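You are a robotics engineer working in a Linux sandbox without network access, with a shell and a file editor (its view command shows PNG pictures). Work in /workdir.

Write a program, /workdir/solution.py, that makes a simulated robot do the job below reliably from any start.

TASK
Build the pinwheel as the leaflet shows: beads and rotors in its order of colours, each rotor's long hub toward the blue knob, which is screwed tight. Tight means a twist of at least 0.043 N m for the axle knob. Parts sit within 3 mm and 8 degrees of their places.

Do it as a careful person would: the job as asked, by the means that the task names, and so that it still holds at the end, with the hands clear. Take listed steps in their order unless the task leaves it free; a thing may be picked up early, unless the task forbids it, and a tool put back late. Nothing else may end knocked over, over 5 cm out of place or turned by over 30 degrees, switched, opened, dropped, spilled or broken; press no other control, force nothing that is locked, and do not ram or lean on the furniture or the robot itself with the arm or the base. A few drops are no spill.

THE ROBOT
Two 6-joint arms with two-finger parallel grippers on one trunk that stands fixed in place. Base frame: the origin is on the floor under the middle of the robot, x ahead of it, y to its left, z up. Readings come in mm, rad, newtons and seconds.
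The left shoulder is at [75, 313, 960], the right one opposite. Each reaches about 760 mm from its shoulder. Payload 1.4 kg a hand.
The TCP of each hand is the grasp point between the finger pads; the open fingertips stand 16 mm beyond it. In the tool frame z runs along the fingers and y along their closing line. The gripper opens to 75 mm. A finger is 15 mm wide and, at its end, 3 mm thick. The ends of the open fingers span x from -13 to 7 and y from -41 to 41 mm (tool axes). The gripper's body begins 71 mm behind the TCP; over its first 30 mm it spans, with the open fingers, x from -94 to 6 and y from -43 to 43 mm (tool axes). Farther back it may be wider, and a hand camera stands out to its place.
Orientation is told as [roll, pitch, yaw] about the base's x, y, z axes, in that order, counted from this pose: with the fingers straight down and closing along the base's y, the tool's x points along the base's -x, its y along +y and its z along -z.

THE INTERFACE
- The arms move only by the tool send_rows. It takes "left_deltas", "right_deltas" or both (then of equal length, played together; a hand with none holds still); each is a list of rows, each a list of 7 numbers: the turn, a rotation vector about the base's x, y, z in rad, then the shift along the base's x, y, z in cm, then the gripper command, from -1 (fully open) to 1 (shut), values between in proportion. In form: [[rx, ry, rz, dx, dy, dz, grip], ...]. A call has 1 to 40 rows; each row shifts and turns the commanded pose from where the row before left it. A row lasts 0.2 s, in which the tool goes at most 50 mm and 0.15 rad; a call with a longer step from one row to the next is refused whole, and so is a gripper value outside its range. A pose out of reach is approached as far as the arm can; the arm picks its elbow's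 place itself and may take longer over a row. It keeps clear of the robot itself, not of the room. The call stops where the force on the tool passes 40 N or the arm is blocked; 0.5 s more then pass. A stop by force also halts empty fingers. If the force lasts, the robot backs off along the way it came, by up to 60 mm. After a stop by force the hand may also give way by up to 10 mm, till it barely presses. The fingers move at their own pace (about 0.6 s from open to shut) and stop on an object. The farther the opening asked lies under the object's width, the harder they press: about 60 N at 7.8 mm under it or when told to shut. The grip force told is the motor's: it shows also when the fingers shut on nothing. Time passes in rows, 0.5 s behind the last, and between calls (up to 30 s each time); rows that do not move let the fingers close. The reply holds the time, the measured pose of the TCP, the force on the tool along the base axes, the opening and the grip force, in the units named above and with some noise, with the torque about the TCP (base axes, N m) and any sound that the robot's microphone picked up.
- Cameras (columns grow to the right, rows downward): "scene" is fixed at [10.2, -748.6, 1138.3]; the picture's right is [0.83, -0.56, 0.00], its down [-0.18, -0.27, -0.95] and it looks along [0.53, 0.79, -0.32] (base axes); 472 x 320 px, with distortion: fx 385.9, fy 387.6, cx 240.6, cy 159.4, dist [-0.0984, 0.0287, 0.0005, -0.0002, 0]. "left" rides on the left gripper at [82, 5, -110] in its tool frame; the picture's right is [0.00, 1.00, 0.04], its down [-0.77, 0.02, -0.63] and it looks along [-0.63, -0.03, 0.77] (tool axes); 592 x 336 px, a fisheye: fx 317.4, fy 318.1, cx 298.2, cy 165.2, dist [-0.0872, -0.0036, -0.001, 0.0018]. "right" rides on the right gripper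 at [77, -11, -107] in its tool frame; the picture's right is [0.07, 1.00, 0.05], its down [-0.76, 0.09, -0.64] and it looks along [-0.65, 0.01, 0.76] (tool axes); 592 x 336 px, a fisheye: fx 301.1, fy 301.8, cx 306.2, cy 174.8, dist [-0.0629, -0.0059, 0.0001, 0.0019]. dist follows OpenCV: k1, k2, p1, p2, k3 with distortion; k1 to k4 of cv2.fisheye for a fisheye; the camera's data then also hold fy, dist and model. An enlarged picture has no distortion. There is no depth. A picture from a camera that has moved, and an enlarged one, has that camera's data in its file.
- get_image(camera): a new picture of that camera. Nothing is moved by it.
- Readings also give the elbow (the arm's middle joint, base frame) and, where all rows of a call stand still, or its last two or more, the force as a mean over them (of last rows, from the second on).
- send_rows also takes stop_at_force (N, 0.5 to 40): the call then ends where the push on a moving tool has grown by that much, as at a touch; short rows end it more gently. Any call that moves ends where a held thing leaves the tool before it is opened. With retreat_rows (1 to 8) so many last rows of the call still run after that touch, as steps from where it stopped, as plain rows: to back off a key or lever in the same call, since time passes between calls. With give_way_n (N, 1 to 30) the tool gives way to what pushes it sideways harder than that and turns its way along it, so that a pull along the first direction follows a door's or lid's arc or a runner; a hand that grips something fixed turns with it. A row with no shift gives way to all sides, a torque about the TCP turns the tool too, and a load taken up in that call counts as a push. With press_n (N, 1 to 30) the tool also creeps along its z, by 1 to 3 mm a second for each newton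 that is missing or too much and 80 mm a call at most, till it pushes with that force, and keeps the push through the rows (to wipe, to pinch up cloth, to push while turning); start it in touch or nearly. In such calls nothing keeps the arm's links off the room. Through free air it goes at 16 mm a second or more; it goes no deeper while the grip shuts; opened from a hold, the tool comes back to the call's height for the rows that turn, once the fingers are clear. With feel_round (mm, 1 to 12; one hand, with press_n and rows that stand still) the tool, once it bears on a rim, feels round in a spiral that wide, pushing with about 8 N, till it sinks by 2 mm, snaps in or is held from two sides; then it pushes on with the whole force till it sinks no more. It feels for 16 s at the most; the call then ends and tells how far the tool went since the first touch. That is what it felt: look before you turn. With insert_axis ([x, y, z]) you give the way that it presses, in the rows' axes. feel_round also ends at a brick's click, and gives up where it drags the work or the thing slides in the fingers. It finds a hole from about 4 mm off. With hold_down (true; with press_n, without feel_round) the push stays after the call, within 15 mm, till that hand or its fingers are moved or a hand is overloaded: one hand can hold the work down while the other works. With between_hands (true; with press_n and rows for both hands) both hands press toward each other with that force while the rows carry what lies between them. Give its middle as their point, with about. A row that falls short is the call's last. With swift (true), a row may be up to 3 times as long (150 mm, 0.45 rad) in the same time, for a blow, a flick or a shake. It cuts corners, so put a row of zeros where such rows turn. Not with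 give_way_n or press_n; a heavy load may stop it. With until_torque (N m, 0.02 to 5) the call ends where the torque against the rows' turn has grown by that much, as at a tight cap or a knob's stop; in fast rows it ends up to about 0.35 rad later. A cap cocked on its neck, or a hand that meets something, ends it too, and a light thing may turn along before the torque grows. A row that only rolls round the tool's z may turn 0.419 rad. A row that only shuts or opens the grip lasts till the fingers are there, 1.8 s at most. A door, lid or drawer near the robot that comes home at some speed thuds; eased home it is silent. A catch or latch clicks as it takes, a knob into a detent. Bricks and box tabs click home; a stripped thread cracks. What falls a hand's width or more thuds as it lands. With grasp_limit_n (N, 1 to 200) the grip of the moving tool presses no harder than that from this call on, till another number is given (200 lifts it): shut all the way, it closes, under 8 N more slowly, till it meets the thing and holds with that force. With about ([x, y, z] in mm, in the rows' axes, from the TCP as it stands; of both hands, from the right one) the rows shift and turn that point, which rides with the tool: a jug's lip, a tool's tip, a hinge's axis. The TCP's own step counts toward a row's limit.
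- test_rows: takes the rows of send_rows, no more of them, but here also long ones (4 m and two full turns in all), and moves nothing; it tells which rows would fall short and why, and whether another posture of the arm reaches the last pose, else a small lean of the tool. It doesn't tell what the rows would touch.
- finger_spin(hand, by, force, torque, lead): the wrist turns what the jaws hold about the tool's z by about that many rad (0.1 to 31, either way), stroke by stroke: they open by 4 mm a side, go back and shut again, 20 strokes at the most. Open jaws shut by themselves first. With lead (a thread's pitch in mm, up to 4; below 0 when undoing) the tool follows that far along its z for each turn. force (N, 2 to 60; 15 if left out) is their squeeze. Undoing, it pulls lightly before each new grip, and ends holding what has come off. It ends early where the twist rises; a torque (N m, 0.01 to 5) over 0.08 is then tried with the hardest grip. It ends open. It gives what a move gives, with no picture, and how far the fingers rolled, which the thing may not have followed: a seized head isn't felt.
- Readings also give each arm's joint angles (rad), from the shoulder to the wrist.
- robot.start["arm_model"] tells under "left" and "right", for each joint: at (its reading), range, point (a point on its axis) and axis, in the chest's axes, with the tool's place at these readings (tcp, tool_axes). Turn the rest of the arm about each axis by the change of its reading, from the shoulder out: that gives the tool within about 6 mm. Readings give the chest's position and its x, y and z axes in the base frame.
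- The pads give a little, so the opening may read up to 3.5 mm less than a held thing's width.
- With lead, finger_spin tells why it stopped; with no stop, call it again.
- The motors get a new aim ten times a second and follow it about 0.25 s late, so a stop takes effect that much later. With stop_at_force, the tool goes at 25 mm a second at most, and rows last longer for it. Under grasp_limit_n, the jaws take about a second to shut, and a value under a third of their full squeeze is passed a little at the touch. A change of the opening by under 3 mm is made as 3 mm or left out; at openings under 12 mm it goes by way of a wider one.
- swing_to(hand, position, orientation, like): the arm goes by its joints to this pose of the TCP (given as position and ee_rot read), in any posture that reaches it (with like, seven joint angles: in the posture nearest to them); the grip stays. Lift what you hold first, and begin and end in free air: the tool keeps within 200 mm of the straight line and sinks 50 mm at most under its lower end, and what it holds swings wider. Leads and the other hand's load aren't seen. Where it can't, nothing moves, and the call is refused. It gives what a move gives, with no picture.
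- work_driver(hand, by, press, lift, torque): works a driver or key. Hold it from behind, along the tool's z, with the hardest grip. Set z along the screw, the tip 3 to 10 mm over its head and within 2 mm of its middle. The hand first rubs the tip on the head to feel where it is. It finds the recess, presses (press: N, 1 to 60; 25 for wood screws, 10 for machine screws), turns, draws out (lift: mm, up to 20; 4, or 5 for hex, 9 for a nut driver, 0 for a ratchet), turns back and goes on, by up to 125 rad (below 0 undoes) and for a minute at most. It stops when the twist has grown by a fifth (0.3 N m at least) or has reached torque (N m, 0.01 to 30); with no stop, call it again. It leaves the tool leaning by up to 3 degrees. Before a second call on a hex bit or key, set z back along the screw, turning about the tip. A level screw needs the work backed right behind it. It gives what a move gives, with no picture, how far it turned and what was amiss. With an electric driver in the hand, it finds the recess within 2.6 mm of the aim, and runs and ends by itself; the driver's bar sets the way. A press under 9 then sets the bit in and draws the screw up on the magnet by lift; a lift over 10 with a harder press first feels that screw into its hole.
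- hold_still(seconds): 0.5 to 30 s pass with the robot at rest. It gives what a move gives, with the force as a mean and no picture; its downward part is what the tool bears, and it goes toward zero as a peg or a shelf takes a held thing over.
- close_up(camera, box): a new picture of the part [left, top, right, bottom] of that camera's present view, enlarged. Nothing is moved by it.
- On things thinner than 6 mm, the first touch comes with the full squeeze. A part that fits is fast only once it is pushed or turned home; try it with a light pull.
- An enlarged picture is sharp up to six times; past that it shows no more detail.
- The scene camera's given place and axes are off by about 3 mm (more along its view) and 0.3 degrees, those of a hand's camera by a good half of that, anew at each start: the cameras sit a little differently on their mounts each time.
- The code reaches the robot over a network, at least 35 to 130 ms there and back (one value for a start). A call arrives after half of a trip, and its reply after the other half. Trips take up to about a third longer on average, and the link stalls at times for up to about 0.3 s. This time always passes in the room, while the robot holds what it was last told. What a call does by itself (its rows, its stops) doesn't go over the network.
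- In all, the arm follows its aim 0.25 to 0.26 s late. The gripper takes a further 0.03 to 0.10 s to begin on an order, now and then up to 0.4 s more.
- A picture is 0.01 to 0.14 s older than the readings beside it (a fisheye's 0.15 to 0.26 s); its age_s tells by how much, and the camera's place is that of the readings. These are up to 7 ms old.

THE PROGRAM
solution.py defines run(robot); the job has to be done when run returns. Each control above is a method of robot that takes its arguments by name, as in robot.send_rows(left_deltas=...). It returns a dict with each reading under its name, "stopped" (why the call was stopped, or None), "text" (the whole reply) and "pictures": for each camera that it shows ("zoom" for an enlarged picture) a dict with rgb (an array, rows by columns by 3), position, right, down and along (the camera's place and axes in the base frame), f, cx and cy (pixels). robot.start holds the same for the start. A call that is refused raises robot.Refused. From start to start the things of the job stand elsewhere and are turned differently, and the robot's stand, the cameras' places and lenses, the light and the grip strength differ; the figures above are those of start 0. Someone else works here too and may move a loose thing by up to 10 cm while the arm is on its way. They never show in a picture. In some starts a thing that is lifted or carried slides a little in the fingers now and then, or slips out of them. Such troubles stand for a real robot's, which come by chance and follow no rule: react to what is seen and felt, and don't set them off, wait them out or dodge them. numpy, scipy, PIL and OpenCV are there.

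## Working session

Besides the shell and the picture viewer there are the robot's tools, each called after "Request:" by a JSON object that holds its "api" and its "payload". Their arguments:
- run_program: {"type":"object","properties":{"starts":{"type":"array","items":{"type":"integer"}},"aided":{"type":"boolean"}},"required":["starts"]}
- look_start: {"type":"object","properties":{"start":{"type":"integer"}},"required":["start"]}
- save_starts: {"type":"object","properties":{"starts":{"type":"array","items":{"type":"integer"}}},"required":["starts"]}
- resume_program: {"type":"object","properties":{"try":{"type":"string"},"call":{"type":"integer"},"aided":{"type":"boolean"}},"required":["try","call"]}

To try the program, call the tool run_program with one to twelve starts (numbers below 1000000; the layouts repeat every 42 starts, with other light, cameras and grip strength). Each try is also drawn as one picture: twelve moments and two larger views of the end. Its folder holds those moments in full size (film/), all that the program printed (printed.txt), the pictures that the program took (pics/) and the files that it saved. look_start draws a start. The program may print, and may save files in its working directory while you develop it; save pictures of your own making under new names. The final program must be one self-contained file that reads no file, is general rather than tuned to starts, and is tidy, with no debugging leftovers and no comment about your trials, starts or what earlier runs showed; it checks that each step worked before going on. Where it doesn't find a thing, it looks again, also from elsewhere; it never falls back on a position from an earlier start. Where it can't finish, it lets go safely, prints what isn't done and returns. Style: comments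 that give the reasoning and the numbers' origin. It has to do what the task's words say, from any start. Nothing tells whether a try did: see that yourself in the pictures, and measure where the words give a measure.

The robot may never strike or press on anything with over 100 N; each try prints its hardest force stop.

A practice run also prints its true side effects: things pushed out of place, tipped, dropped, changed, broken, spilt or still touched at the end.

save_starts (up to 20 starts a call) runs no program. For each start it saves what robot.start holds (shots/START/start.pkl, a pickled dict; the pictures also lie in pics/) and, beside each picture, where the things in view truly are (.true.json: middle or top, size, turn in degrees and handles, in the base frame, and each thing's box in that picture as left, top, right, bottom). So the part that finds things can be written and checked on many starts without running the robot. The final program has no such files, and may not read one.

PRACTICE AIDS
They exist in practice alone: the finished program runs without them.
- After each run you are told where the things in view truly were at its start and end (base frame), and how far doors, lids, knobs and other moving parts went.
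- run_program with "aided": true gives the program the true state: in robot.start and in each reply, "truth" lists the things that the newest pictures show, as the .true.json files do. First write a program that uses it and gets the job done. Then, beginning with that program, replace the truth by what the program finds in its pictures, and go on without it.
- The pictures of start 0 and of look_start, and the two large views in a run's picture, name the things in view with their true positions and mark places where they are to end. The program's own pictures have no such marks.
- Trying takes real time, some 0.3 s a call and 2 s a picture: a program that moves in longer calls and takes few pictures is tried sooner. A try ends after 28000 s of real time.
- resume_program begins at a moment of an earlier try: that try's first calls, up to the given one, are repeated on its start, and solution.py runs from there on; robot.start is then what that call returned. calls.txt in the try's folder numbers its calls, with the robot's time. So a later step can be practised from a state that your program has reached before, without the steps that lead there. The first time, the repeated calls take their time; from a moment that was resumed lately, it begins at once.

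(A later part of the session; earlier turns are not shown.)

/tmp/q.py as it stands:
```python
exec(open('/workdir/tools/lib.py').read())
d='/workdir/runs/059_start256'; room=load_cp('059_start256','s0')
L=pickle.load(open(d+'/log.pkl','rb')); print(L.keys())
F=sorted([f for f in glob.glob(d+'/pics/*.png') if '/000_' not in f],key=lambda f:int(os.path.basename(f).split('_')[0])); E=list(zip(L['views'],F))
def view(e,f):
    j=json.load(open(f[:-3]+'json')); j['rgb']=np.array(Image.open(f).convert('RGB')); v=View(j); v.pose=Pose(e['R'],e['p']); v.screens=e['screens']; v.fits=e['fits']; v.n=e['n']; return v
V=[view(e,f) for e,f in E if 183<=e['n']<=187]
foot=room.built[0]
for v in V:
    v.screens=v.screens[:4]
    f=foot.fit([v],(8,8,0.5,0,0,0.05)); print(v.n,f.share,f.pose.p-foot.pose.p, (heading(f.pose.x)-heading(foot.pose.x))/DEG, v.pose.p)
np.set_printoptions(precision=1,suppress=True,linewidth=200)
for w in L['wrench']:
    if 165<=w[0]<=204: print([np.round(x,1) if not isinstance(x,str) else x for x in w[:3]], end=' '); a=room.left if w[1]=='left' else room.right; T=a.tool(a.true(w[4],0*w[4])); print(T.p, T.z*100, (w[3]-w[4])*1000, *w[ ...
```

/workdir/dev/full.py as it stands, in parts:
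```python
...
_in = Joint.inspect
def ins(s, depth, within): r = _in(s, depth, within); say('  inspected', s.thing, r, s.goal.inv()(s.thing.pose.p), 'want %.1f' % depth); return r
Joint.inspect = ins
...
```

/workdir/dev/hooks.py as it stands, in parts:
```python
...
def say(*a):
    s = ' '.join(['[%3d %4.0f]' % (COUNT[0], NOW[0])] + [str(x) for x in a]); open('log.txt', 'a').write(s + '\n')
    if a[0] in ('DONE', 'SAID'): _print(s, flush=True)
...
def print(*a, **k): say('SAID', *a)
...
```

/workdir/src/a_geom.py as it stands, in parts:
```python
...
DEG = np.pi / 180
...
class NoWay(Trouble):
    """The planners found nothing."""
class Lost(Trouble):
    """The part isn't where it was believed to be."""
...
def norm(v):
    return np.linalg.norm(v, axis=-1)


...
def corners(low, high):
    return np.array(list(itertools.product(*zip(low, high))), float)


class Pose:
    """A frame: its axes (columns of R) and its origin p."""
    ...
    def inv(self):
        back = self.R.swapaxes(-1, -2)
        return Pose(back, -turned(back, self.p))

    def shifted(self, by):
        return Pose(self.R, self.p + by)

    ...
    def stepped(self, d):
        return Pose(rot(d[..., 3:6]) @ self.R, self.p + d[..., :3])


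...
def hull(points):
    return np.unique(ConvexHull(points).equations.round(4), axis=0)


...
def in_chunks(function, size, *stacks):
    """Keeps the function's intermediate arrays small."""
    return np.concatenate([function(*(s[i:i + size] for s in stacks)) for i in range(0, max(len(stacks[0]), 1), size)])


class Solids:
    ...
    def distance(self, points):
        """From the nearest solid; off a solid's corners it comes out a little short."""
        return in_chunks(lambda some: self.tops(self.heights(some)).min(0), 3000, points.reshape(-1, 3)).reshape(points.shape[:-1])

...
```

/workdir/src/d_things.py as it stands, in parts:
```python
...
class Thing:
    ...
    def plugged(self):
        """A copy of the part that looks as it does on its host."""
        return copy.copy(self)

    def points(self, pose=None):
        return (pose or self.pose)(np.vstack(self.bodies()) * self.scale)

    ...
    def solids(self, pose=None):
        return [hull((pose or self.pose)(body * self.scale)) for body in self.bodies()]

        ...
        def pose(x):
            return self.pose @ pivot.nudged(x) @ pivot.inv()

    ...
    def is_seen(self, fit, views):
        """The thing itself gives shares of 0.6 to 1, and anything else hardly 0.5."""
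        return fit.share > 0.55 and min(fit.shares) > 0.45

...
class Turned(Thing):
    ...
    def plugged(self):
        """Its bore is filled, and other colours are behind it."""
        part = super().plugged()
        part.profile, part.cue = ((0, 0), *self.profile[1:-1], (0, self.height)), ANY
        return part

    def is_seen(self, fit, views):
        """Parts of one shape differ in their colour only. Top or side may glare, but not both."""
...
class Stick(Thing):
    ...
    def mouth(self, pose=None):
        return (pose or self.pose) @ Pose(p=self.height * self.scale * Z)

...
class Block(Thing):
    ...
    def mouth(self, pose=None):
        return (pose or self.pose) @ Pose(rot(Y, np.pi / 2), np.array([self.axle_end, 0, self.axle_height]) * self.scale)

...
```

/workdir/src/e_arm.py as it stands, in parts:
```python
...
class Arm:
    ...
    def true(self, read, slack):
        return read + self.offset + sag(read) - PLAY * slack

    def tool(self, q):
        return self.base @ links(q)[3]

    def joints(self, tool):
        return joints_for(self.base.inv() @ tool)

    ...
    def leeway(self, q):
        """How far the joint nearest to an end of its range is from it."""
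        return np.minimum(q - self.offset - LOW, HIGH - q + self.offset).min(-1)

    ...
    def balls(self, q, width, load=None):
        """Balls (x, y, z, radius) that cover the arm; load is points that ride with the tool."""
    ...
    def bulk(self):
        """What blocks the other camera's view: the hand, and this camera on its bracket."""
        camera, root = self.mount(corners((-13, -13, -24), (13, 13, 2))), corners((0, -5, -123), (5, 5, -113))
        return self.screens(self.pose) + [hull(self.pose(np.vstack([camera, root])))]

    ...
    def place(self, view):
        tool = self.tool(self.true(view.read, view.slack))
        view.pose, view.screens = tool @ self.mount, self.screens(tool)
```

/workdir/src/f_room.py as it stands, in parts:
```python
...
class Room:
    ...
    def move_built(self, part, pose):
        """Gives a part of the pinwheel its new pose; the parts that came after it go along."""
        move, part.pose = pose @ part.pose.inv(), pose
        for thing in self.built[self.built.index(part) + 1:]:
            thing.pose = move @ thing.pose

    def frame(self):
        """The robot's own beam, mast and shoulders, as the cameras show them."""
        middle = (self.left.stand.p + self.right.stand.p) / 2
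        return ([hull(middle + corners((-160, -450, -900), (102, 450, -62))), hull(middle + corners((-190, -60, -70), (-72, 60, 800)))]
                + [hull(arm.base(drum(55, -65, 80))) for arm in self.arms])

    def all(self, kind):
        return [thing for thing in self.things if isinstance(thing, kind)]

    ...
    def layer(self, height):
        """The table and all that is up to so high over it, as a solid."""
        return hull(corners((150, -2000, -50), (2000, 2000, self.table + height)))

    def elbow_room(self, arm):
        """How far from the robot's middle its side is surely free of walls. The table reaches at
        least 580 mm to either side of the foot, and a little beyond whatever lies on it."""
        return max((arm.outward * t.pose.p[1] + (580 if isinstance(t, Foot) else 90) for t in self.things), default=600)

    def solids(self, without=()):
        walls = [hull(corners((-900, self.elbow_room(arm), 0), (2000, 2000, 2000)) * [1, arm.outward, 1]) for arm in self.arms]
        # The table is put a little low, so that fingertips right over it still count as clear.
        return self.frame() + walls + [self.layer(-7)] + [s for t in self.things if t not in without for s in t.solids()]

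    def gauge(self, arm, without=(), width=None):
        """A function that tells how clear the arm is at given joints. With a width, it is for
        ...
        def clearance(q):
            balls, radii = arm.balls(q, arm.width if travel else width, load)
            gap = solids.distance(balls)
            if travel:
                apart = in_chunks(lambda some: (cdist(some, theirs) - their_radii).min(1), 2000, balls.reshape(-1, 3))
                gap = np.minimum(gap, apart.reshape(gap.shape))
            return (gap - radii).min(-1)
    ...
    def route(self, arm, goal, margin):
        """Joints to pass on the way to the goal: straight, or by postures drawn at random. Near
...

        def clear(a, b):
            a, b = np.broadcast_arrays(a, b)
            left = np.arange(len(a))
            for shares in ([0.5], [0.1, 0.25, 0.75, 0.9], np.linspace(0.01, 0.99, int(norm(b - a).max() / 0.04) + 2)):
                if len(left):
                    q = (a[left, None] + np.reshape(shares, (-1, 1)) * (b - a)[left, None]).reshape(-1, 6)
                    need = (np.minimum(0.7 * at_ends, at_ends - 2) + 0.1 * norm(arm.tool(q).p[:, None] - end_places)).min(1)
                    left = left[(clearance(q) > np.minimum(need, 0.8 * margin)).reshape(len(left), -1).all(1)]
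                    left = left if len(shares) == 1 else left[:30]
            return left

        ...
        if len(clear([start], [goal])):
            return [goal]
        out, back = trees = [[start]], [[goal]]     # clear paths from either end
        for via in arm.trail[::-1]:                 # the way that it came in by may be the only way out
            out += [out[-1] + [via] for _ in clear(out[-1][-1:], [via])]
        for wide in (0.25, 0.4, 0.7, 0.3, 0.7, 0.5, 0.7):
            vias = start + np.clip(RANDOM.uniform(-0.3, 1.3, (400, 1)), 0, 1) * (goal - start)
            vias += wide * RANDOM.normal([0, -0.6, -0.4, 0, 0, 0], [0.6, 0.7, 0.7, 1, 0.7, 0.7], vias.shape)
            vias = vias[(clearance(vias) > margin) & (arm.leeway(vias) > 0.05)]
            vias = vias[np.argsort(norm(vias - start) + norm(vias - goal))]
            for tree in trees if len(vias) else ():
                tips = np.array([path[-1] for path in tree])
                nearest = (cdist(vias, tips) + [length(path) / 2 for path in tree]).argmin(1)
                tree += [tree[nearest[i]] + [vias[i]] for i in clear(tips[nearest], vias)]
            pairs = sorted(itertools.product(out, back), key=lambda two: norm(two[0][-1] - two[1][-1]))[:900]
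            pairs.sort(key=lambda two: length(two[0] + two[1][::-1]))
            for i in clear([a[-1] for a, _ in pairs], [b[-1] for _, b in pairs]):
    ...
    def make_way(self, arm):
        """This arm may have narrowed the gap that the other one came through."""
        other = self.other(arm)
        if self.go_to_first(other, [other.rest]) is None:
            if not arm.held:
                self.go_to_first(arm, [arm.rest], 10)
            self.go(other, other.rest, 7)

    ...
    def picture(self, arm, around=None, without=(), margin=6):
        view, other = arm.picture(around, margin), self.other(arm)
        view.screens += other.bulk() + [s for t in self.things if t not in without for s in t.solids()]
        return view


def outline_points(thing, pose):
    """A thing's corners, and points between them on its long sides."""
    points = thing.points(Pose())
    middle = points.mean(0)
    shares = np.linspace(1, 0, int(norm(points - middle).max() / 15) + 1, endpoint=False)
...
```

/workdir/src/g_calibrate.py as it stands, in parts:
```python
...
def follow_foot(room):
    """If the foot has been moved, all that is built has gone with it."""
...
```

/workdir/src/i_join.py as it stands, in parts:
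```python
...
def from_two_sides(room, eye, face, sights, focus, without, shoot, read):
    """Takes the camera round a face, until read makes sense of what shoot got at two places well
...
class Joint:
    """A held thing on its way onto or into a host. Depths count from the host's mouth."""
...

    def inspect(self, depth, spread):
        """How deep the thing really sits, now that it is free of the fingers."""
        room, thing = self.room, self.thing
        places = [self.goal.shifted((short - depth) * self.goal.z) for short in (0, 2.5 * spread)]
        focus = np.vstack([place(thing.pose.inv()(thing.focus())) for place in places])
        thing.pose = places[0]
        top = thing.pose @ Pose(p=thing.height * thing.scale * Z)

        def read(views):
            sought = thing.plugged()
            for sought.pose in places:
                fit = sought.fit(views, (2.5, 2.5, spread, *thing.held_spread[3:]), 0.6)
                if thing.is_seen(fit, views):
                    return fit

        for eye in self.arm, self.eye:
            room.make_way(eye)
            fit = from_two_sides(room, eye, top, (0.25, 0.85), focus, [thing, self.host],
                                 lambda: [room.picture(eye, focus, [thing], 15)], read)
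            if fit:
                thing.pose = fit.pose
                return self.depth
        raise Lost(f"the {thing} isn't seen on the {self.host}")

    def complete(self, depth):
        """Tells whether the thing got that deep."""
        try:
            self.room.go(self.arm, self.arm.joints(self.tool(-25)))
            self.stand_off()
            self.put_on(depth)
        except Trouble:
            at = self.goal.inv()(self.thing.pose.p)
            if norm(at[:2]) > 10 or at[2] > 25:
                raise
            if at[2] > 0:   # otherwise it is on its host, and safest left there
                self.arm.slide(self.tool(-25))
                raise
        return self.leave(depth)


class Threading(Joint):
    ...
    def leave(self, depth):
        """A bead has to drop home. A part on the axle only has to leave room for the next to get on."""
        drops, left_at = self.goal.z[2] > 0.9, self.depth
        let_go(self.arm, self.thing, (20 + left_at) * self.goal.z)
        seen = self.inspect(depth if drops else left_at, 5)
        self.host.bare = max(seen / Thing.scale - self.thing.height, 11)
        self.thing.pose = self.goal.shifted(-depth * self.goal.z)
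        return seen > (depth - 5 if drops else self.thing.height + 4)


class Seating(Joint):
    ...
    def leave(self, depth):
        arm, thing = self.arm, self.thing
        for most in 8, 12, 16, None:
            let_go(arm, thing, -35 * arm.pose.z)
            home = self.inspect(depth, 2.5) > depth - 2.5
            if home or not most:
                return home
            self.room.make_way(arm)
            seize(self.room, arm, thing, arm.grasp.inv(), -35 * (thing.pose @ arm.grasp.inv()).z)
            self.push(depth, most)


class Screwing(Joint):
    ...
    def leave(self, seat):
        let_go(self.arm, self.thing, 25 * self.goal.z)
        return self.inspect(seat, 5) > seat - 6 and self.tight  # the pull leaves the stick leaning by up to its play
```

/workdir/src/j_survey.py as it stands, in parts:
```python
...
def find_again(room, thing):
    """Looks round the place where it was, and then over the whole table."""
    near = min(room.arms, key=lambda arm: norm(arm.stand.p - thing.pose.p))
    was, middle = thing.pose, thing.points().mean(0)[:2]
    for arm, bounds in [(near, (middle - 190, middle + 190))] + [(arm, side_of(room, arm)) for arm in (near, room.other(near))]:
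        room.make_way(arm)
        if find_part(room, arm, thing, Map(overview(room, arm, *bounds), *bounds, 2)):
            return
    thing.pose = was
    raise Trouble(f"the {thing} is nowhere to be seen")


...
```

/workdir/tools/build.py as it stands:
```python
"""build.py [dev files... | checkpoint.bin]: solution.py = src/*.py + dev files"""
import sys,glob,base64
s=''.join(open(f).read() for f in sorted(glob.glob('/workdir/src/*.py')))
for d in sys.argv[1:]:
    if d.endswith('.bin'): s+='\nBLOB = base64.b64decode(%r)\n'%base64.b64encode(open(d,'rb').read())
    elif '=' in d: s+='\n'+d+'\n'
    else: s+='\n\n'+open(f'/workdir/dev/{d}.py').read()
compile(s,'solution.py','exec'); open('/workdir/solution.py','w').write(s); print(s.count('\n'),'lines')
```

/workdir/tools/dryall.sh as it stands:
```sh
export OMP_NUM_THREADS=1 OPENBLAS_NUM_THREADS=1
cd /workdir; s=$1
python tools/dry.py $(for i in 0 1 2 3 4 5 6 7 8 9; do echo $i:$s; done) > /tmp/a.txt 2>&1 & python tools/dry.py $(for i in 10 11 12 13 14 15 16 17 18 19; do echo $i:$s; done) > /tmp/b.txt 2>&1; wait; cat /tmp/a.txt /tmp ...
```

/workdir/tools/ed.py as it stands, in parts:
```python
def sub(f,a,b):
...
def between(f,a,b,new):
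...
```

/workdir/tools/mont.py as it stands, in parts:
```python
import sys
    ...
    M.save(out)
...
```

```bash
cd /workdir/runs; sed -i 's/print(\[np.round.*w\[:3\]\], end/print(*w[:3], end/' /tmp/q.py; python /tmp/q.py | tail -n +4; python ../tools/mont.py /tmp/m.jpg 3 0.8 059_start256/film/09* 059_start256/film/1*
```

```text
165 left False [509.7  51.6 861.7] [ 83.5 -53.3 -13.6] [ 2.8  2.6 -2.   1.1 -4.  -0.3] [-2.6  1.2  2.6  0.  -0.  -0. ]
168 right False [ 349.  -388.  1062.5] [ 32.7  -9.9 -94. ] [ -2.8  -7.1   0.4  11.4 -11.    8.5] [ 1.   0.5 -2.7  0.  -0.1  0.1]
169 left False [507.7  52.7 859.2] [ 83.5 -53.4 -12.9] [ 0.   8.4  6.5 43.6  0.7 -0.6] [ 3.3 -0.9  3.1 -0.1 -0.2  0. ]
170 left False [506.8  52.  857.1] [ 83.4 -53.7 -13. ] [ 2.   9.8  6.8 69.   1.9 -1.1] [ 3.2 -0.9  3.5 -0.2 -0.4  0. ]
171 left False [506.6  52.3 855.1] [ 83.4 -53.6 -12.9] [ 1.2  7.2  4.8 75.5  0.2 -1.5] [ 2.6 -1.2  4.1 -0.2 -0.3 -0. ]
172 left False [506.8  52.2 853. ] [ 83.4 -53.6 -12.9] [ 1.2  6.5  5.9 75.   0.6 -1.7] [ 3.  -1.2  4.2 -0.2 -0.3 -0. ]
173 left False [506.4  52.4 851.2] [ 83.5 -53.5 -12.9] [ 1.6  7.9  3.8 75.8 -0.8 -1.4] [ 3.6 -1.1  4.5 -0.1 -0.3 -0. ]
174 left False [506.5  52.4 849.4] [ 83.5 -53.5 -12.9] [ 1.5  8.1  4.2 75.2 -0.2 -1.5] [ 2.8 -1.9  4.9 -0.2 -0.3 -0. ]
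175 left False [506.1  52.3 846.2] [ 83.4 -53.7 -13.1] [ 1.4  4.8  4.4 76.   2.  -1.9] [ 1.9 -1.3  4.2 -0.2 -0.3 -0. ]
176 left False [506.2  52.3 842.9] [ 83.4 -53.6 -13.4] [ 1.9  7.3  5.1 69.3 -0.  -2.1] [ 3.5 -1.1  4.  -0.2 -0.2  0. ]
177 left False [506.6  53.3 838.8] [ 83.4 -53.5 -13.8] [-0.8  7.3  6.2 63.9  2.  -1.9] [-0.2  0.1  5.9  0.   0.  -0. ]
178 left False [506.6  53.2 838.1] [ 83.5 -53.4 -13.1] [ 1.3  9.2  3.5 72.3 -0.2 -2. ] [-7.1  4.1 11.1  0.2  0.4  0. ]
179 left False [506.7  53.6 837.9] [ 83.6 -53.4 -12.8] [ -0.2   8.6   4.4 102.2   1.6  -1.8] [-6.7  3.9 10.4  0.2  0.3  0. ]
180 left False [506.6  54.2 837.4] [ 83.5 -53.4 -13. ] [ -0.9  10.7   4.9 125.    3.   -1.9] [-7.4  4.4 12.1  0.2  0.3  0. ]
181 left False [507.5  53.8 840.7] [ 83.7 -53.5 -11.9] [ 0.2  0.5 -2.7 -0.1  1.1 -2. ] [-5.5  2.8  0.9  0.2  0.3  0. ]
182 left False [508.   53.4 841.1] [ 83.7 -53.5 -11.7] [ 0.5  0.1 -0.4 -0.7  0.7 -1.6] [-1.8  0.7  1.2 -0.  -0.   0. ]
183 left False [478.2  72.4 844.5] [ 83.6 -53.6 -11.9] [  2.5  -6.    1.9 -16.5  -8.9   8.1] [ 1.7 -1.4 -2.9  0.   0.1  0.1]
184 left False [514.1  54.7 988.7] [ 59.6 -75.6 -27.1] [  2.5  -5.7  -0.4  15.  -13.7 -15.1] [-0.2 -1.  -2.7  0.  -0.1  0.1]
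186 left False [544.7  50.9 995. ] [ 37.8 -90.2 -21. ] [ -1.2   0.8  -2.5   0.2 -10.1  15.6] [-1.   0.6 -0.1  0.  -0.   0. ]
188 left False [470.3 154.8 974.7] [ 47.4  12.9 -87.1] [ 0.8 -0.4  2.3 10.5 14.3 -9.1] [-4.1  4.1 -1.7 -0.1 -0.1 -0. ]
190 left False [408.1 165.  945.8] [ 29.6  37.4 -87.9] [-1.1 -0.4  3.1  6.2 12.9 17.9] [ 0.4  0.2  1.2 -0.1 -0.   0. ]
192 left False [485.2 220.  942.8] [ 14.5  24.4 -95.9] [  0.4  -4.    9.9   2.  -14.4  13.3] [-4.5  2.3 -2.   0.  -0.1  0. ]
194 left False [367.4  27.  894.6] [-12.6 -52.1 -84.4] [  0.   -9.8   8.1 -13.  -14.5 -16.4] [ 3.8 -0.1  0.2  0.1  0.   0. ]
196 left False [268.7 -39.7 946.6] [  2.7 -32.6 -94.5] [ 1.1 -1.3 -4.4 15.3 11.8 -9.9] [ 2.5 -2.5  0.  -0.   0.  -0.1]
198 left False [489.9  -3.  864.4] [-16.8 -71.2 -68.1] [  5.1   7.4  -4.7   2.9  -5.  -11.5] [-8.9  0.6  0.8  0.  -0.1  0.1]
200 left False [538.5  -1.4 867.2] [  1.1 -81.4 -58. ] [  3.1   5.6  -3.9 -28.   12.1  11.6] [-2.2 -0.1  1.5  0.   0.1  0.1]
202 left False [545.5 -13.8 860.7] [ -0.8 -78.3 -62.2] [ -2.8  17.5  -7.9  35.2  61.8 -21.2] [-7.3  3.6  7.3  0.1 -0.2  0.1]
204 left False [397.2 265.4 950.8] [  7.4 -37.4 -92.4] [  9.1   9.  -57.   75.9 -36.6  61.2] [ 3.5  0.   0.   0.  -0.   0.1]
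```

View /tmp/m.jpg

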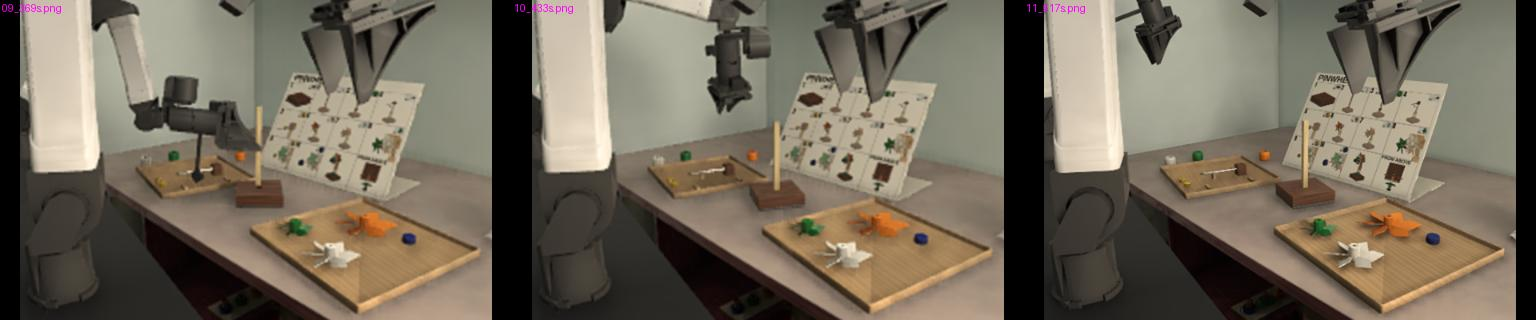

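```bash
cd /workdir/runs; cat >> /tmp/q.py <<'E'
W={w[0]:w for w in L['wrench']}; a=room.left; st=room.all(Stick)[0]; st.pose=foot.mouth().shifted(-23*Z); a.width=22
room.right.read=W[168][4]
q0,q1,q2=[a.true(W[n][4],0*W[n][4]) for n in (183,184,186)]
print(q0/DEG,q1/DEG,q2/DEG)
S=Solids(st.solids()+foot.solids())
for t in np.linspace(0,1,21):
    q=q0+t*(q1-q0); b,r=a.balls(q,22); g=S.distance(b)-r; print('%.2f'%t,a.tool(q).p,'%.1f'%g.min(),g.argmin(),b[g.argmin()],'%.1f'%room.gauge(a)(q[None])[0])
a.read=W[183][4]; a.slack=0*a.slack
print(np.array(room.route(a,q1,20))/DEG)
E
python /tmp/q.py | tail -n 25; ls 059_start256 | grep -v jpg
```

```text
202 left False [545.5 -13.8 860.7] [ -0.8 -78.3 -62.2] [ -2.8  17.5  -7.9  35.2  61.8 -21.2] [-7.3  3.6  7.3  0.1 -0.2  0.1]
204 left False [397.2 265.4 950.8] [  7.4 -37.4 -92.4] [  9.1   9.  -57.   75.9 -36.6  61.2] [ 3.5  0.   0.   0.  -0.   0.1]
[-26.1  40.7 140.3 -83.8  -6.7   0.6] [-13.5  23.6 112.9 -26.6 -36.8 -63.5] [-16.5  23.6 110.8 -25.7 -49.4  70.8]
0.00 [478.2  72.4 844.5] 23.9 3 [497.3  75.2 847.8] -23.6
0.05 [482.1  68.9 847. ] 18.6 3 [501.3  71.7 849.4] -20.0
0.10 [485.8  65.6 850. ] 13.6 3 [505.1  68.4 851.5] -15.5
0.15 [489.2  62.6 853.6] 8.9 3 [508.6  65.3 854. ] -10.3
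0.20 [492.5  59.9 857.6] 4.6 3 [511.9  62.4 857.2] -4.3
0.25 [495.6  57.4 862.2] 1.3 2 [513.9  59.4 857.8] 1.3
0.30 [498.4  55.2 867.4] -1.3 1 [515.4  56.3 859.1] -1.3
0.35 [501.   53.3 873. ] -3.3 0 [516.4  53.2 861.1] -3.3
0.40 [503.4  51.7 879.1] -4.2 0 [518.2  51.  866.5] -4.2
0.45 [505.6  50.4 885.8] -5.0 0 [519.7  49.1 872.5] -5.0
0.50 [507.5  49.3 893. ] -4.3 0 [521.   47.5 879.1] -4.3
0.55 [509.2  48.6 900.6] -5.5 32 [510.1  46.4 923.7] -5.5
0.60 [510.7  48.1 908.7] -6.6 32 [512.7  46.9 931.8] -6.6
0.65 [511.9  48.  917.3] -5.5 4 [519.4  50.  903.5] -5.5
0.70 [512.9  48.1 926.3] -5.7 4 [519.6  49.5 912.1] -5.7
0.75 [513.7  48.5 935.7] -5.9 4 [519.7  49.3 921.1] -5.9
0.80 [514.3  49.2 945.6] -5.7 4 [519.5  49.4 930.7] -5.7
0.85 [514.6  50.2 955.8] 3.9 0 [522.5  43.7 939.3] 3.9
0.90 [514.6  51.4 966.4] 13.8 11 [505.9  72.5 955.2] 13.8
0.95 [514.5  52.9 977.4] 22.6 14 [496.1  89.6 967.6] 22.6
1.00 [514.1  54.7 988.7] 33.1 14 [495.1  91.  978.5] 33.1
[[-13.5  23.6 112.9 -26.6 -36.8 -63.5]]
calls.txt
cp_s0.bin
film
film.png
log.pkl
log.txt
pics
printed.txt
solution.py
```

```bash
cd /workdir; sed -n '/^def hull/,$p' src/a_geom.py; grep -n "unknown" src/*.py; grep -n "gauge(" src/*.py tools/dry.py dev/full.py dev/hooks.py | cut -c1-170; sed -n '/^def calibrate/,$p' src/g_calibrate.py
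```

```text
def hull(points):
    return np.unique(ConvexHull(points).equations.round(4), axis=0)


def drum(radius, low, high):
    """The corners of an eight-sided prism round an upright cylinder."""
    rim = direction(np.arange(8) * 45 * DEG) * radius / np.cos(22.5 * DEG)
    return np.vstack([rim + low * Z, rim + high * Z])


def in_chunks(function, size, *stacks):
    """Keeps the function's intermediate arrays small."""
    return np.concatenate([function(*(s[i:i + size] for s in stacks)) for i in range(0, max(len(stacks[0]), 1), size)])


class Solids:
    def __init__(self, solids):
        self.planes = np.concatenate(solids).astype(np.float32)
        ends = np.cumsum([len(s) for s in solids])
        self.parts = [slice(end - len(s), end) for end, s in zip(ends, solids)]

    def heights(self, points):
        return self.planes[:, :3] @ points.T.astype(np.float32) + self.planes[:, 3:]

    def tops(self, values):
        """Of a value per plane, the largest per solid."""
        return np.array([values[part].max(0) for part in self.parts])

    def distance(self, points):
        """From the nearest solid; off a solid's corners it comes out a little short."""
        return in_chunks(lambda some: self.tops(self.heights(some)).min(0), 3000, points.reshape(-1, 3)).reshape(points.shape[:-1])

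    def hide(self, eye, points):
        """Whether the line of sight passes right through a solid before it gets to the point, or
        ends deep in one: solids are drawn generously, and may take in a neighbour's edge."""
        def hidden(starts, ends):
            a, b = self.heights(starts), self.heights(ends)
            t = a / np.where(a == b, -1e-6, a - b)
            enters, leaves = self.tops(np.where(a > b, t, 0)), -self.tops(np.where(a > b, -1, -t))
            return ((enters < leaves) & (leaves > 0) & (leaves < 1) | (self.tops(b) < -3)).any(0)

        eye, points = np.broadcast_arrays(eye, points)
        return in_chunks(hidden, 2000, eye.reshape(-1, 3), points.reshape(-1, 3)).reshape(points.shape[:-1])
src/f_room.py:10:        self.unknown = []   # space in which things may be that we don't know of
src/f_room.py:57:        and also minds the load, the other arm and the space kept free for the unknown."""
src/f_room.py:59:        solids = Solids(self.solids((arm.held, *without)) + (self.unknown if travel else []))
src/g_calibrate.py:141:    room.unknown = [room.layer(50), hull(foot.pose.p + behind)]
src/j_survey.py:108:                room.unknown = [room.layer(35)]
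src/f_room.py:54:    def gauge(self, arm, without=(), width=None):
src/f_room.py:75:        clearance, start = self.gauge(arm), arm.q
src/f_room.py:126:            arm.follow(steps[self.gauge(arm)(steps).argmax()], 0.4)
src/f_room.py:176:        return len(q) > 0 and self.go_to_first(arm, q[self.gauge(arm)(q) > margin], margin) is not None
src/g_calibrate.py:74:        q = q[self.room.gauge(arm)(q) > margin]
src/h_handle.py:14:    shut, opened = (room.gauge(arm, [thing], thing.width + 2 * margin) for margin in (0, MARGIN))
src/h_handle.py:123:    gaps = room.gauge(arm, [thing], thing.width + 2 * MARGIN)(arm.joints(thing.pose @ grips))
src/i_join.py:21:    clear = room.gauge(eye)(q) > 25
src/i_join.py:63:        q, clearance = self.arm.joints(tools[1:]), self.room.gauge(self.arm, [self.thing], width)
src/j_survey.py:10:    q = q[room.gauge(arm)(q) > 35]
tools/dry.py:70:        else: print('NOWAY',w,arm.side,(arm.q/DEG).round(),(goal/DEG).round(),self.gauge(arm)(np.array([arm.q,goal])).round(),'other',(self.other(arm).q/D
def calibrate(room):
    room.rest()
    first = find_foot(room)
    seen = first[0][1]
    foot = Foot(Pose(rot(Z, heading(seen.x)), seen.p))
    room.things, room.built = [foot], [foot]
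    calibration = Calibration(room, foot)
    for view, pose in first:
        calibration.add(view, pose)
    # Until they are surveyed: low things anywhere on the table, and the leaflet behind the foot.
    behind = [(x, y, z) for y in (-600, 600) for x, z in ((10, 0), (120, 250), (900, 0), (900, 250))]
    room.unknown = [room.layer(50), hull(foot.pose.p + behind)]
    for arm in room.arms:   # a resting arm is less in the other's way when it is turned outward
        arm.rest[0] = arm.outward * np.clip((room.elbow_room(arm) - 420) / 330, 0, 0.3)
    room.rest()
    for arm in room.arms:
        calibration.tour(arm, 3, 1.3, 45)
        for wanted in 13, 11, 10:   # glare spoils some of the sights
            calibration.tour(arm, wanted - len(calibration.sights_by(arm)), 9.0, 30)
        room.go(arm, arm.rest)
        if len(calibration.sights_by(arm)) < 8:
            raise Trouble(f"the {arm.side} camera doesn't see the foot well enough to calibrate its arm")


def follow_foot(room):
    """If the foot has been moved, all that is built has gone with it."""
    foot = room.built[0]
    for arm in room.arms:
        room.make_way(arm)
        if room.look_from(arm, foot.points(), direction(heading(arm.stand.p - foot.pose.p), 55 * DEG), 0.3, 330, room.built, 40):
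            for _, pose in feet_in_sight(room, arm, room.table):
                step = foot.pose.step_to(squared_with(pose, foot.pose)) * [1, 1, 0, 0, 0, 1]
                return room.move_built(foot, foot.pose.stepped(step))
```

```bash
cd /workdir; cat > /tmp/e.py <<'E'
exec(open('/workdir/tools/ed.py').read())
f='src/f_room.py'
between(f,'    def solids(self, without=()):','        def clear(a, b):','''    def fixtures(self):
        walls = [hull(corners((-900, self.elbow_room(arm), 0), (2000, 2000, 2000)) * [1, arm.outward, 1]) for arm in self.arms]
        # The table is put a little low, so that fingertips right over it still count as clear.
        return self.frame() + walls + [self.layer(-7)]

    def bodies(self, without):
        return [solid for thing in self.things if thing not in without for solid in thing.solids()]

    def solids(self, without=()):
        return self.fixtures() + self.bodies(without)

    def gauges(self, arm, without=(), width=None):
        """A function that tells how clear of each kind of obstacle the arm is at given joints. With a
        width, it is for close work with the fingers that far apart; without, it is for travel as things
        are now, and also minds the load, the other arm and, as the fourth kind, the unknown."""
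        travel, other = width is None, self.other(arm)
        kinds = self.fixtures(), self.bodies((arm.held, *without)), self.unknown if travel else []
        kinds = [Solids(kind) for kind in kinds if kind]
        theirs, their_radii = other.balls(other.q, other.width)
        load = outline_points(arm.held, arm.grasp) if travel and arm.held else None

        def clearances(q):
            balls, radii = arm.balls(q, arm.width if travel else width, load)
            gaps = [kind.distance(balls) for kind in kinds]
            if travel:
                apart = in_chunks(lambda some: (cdist(some, theirs) - their_radii).min(1), 2000, balls.reshape(-1, 3))
                gaps.insert(0, apart.reshape(balls.shape[:-1]))
            return (np.array(gaps) - radii).min(-1)
        return clearances

    def gauge(self, arm, without=(), width=None):
        """The same for the nearest obstacle of any kind."""
        clearances = self.gauges(arm, without, width)
        return lambda q: clearances(q).min(0)

    def route(self, arm, goal, margin):
        """Joints to pass on the way to the goal: straight, or by postures drawn at random. Near an end
        that lies close to some kind of obstacle, the margin to that kind alone is let down."""
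        clearances, start = self.gauges(arm), arm.q
        ends = np.array([start, goal])
        at_ends, end_places = clearances(ends), arm.tool(ends).p
        if arm.leeway(goal) < 0 or at_ends[:3, 1].min() < -8:
            raise NoWay(f"the {arm.side} arm can't take that pose")
        least = np.minimum(0.7 * at_ends, at_ends - 2)[:, None]

''')
sub(f,'''                    need = (np.minimum(0.7 * at_ends, at_ends - 2) + 0.1 * norm(arm.tool(q).p[:, None] - end_places)).min(1)
                    left = left[(clearance(q) > np.minimum(need, 0.8 * margin)).reshape(len(left), -1).all(1)]
''','''                    need = (least + 0.1 * norm(arm.tool(q).p[:, None] - end_places)).min(2)
                    left = left[(clearances(q) > np.minimum(need, 0.8 * margin)).all(0).reshape(len(left), -1).all(1)]
''')
sub(f,'vias[(clearance(vias) > margin)','vias[(clearances(vias).min(0) > margin)')
sub(f,'other.bulk() + [s for t in self.things if t not in without for s in t.solids()]','other.bulk() + self.bodies(without)')
f='src/i_join.py'
between(f,'    def inspect(self, depth, spread):','    def complete(self, depth):','''    def seek(self, eye, depth, spread):
        """The thing's fit at about that depth, or somewhat short of it, if it is seen there."""
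        room, thing = self.room, self.thing
        places = [self.goal.shifted((short - depth) * self.goal.z) for short in (0, 2.5 * spread)]
        focus = np.vstack([place(thing.pose.inv()(thing.focus())) for place in places])
        thing.pose = places[0]
        top = thing.pose @ Pose(p=thing.height * thing.scale * Z)

        def read(views):
            sought = thing.plugged()
            for sought.pose in places:
                fit = sought.fit(views, (2.5, 2.5, spread, *thing.held_spread[3:]), 0.6)
                if thing.is_seen(fit, views):
                    return fit

        room.make_way(eye)
        return from_two_sides(room, eye, top, (0.25, 0.85), focus, [thing, self.host],
                              lambda: [room.picture(eye, focus, [thing], 15)], read)

    def inspect(self, depth, spread, least):
        """Whether the thing really sits at least that deep, now that it is free of the fingers.
        If it doesn't seem to, the whole pinwheel may just have been moved."""
        fit = None
        for eye in self.arm, self.eye, self.arm:
            fit = self.seek(eye, depth, spread) or fit
            if fit:
                self.thing.pose = fit.pose
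                if self.depth > least:
                    return True
            follow_foot(self.room)
        if not fit:
            raise Lost(f"the {self.thing} isn't seen on the {self.host}")
        return False

''')
sub(f,'''        seen = self.inspect(depth if drops else left_at, 5)
        self.host.bare = max(seen / Thing.scale - self.thing.height, 11)
        self.thing.pose = self.goal.shifted(-depth * self.goal.z)
        return seen > (depth - 5 if drops else self.thing.height + 4)
''','''        home = self.inspect(depth, 5, depth - 5) if drops else self.inspect(left_at, 5, self.thing.height + 4)
        self.host.bare = max(self.depth / Thing.scale - self.thing.height, 11)
        self.thing.pose = self.goal.shifted(-depth * self.goal.z)
        return home
''')
sub(f,'self.inspect(depth, 2.5) > depth - 2.5','self.inspect(depth, 2.5, depth - 2.5)')
sub(f,'self.inspect(seat, 5) > seat - 6 and','self.inspect(seat, 5, seat - 6) and')
sub('src/g_calibrate.py','''                return room.move_built(foot, foot.pose.stepped(step))
''','''                if norm(step * [1, 1, 1, 100, 100, 100]) > 4:   # less than that is the error of one look
                    room.move_built(foot, foot.pose.stepped(step))
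                return
''')
sub('src/j_survey.py','''    was, middle = thing.pose, thing.points().mean(0)[:2]
''','''    was, middle, unknown = thing.pose, thing.points().mean(0)[:2], room.unknown
    room.unknown = unknown + thing.solids()     # it may still be there after all
''')
sub('src/j_survey.py','''*bounds, 2)):
            return
''','''*bounds, 2)):
            room.unknown = unknown
            return
''')
sub('dev/full.py',"def ins(s, depth, within): r = _in(s, depth, within); say('  inspected', s.thing, r, ","_se = Joint.seek\ndef se(s, eye, *a):\n    r = _se(s, eye, *a)\n    if not r or eye is not s.arm: say('  seek', eye.side, r and s.goal.inv()(r.pose.p))\n    return r\nJoint.seek = se\ndef ins(s, depth, *a): r = _in(s, depth, *a); say('  inspected', s.thing, '%.1f' % s.depth, ")
E
python /tmp/e.py; cp /tmp/dry0.txt /tmp/dry0_old.txt; python tools/build.py hooks full; timeout 570 bash tools/dryall.sh 0; cut -c1-30 /tmp/a.txt /tmp/b.txt | paste - - - - ; grep -o " x" /tmp/dry0_old.txt | wc -l;  cat /tmp/a.txt /tmp/b.txt | grep -o " x" | wc -l; grep NOWAY /tmp/a.txt /tmp/b.txt /tmp/dry0_old.txt
```

```text
2489 lines
0 0 [577.  -6.] ok 39s |sti l1	1 0 [411. -30.] ok 37s |sti l1	2 0 [418. -98.] ok 34s |sti r1	3 0 [527. -79.] ok 32s |sti r2
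4 0 [524.  51.] ok 41s |sti l2	5 0 [485.  85.] ok 38s |sti l3	6 0 [ 553. -158.] ok 33s |sti 	7 0 [587. -46.] ok 35s |sti l3
8 0 [ 571. -159.] ok 39s |sti 	9 0 [560. -10.] ok 33s |sti l2	10 0 [465. -66.] ok 39s |sti l	11 0 [ 475. -106.] ok 35s |sti
12 0 [ 379. -117.] ok 38s |sti	13 0 [459. -72.] ok 37s |sti l	14 0 [399. -72.] ok 30s |sti r	15 0 [ 451. -118.] ok 28s |sti
16 0 [478.   0.] ok 31s |sti l	17 0 [503.  67.] ok 30s |sti l	18 0 [512.  55.] ok 33s |sti l	19 0 [461.  12.] ok 34s |sti l
0
0
```

```bash
cd /workdir; python tools/build.py hooks full; python -m pyflakes solution.py 2>/dev/null | head; grep -n "def gauges\|def seek\|def inspect" solution.py
```

```text
2489 lines
1187:    def gauges(self, arm, without=(), width=None):
1822:    def seek(self, eye, depth, spread):
1841:    def inspect(self, depth, spread, least):
```

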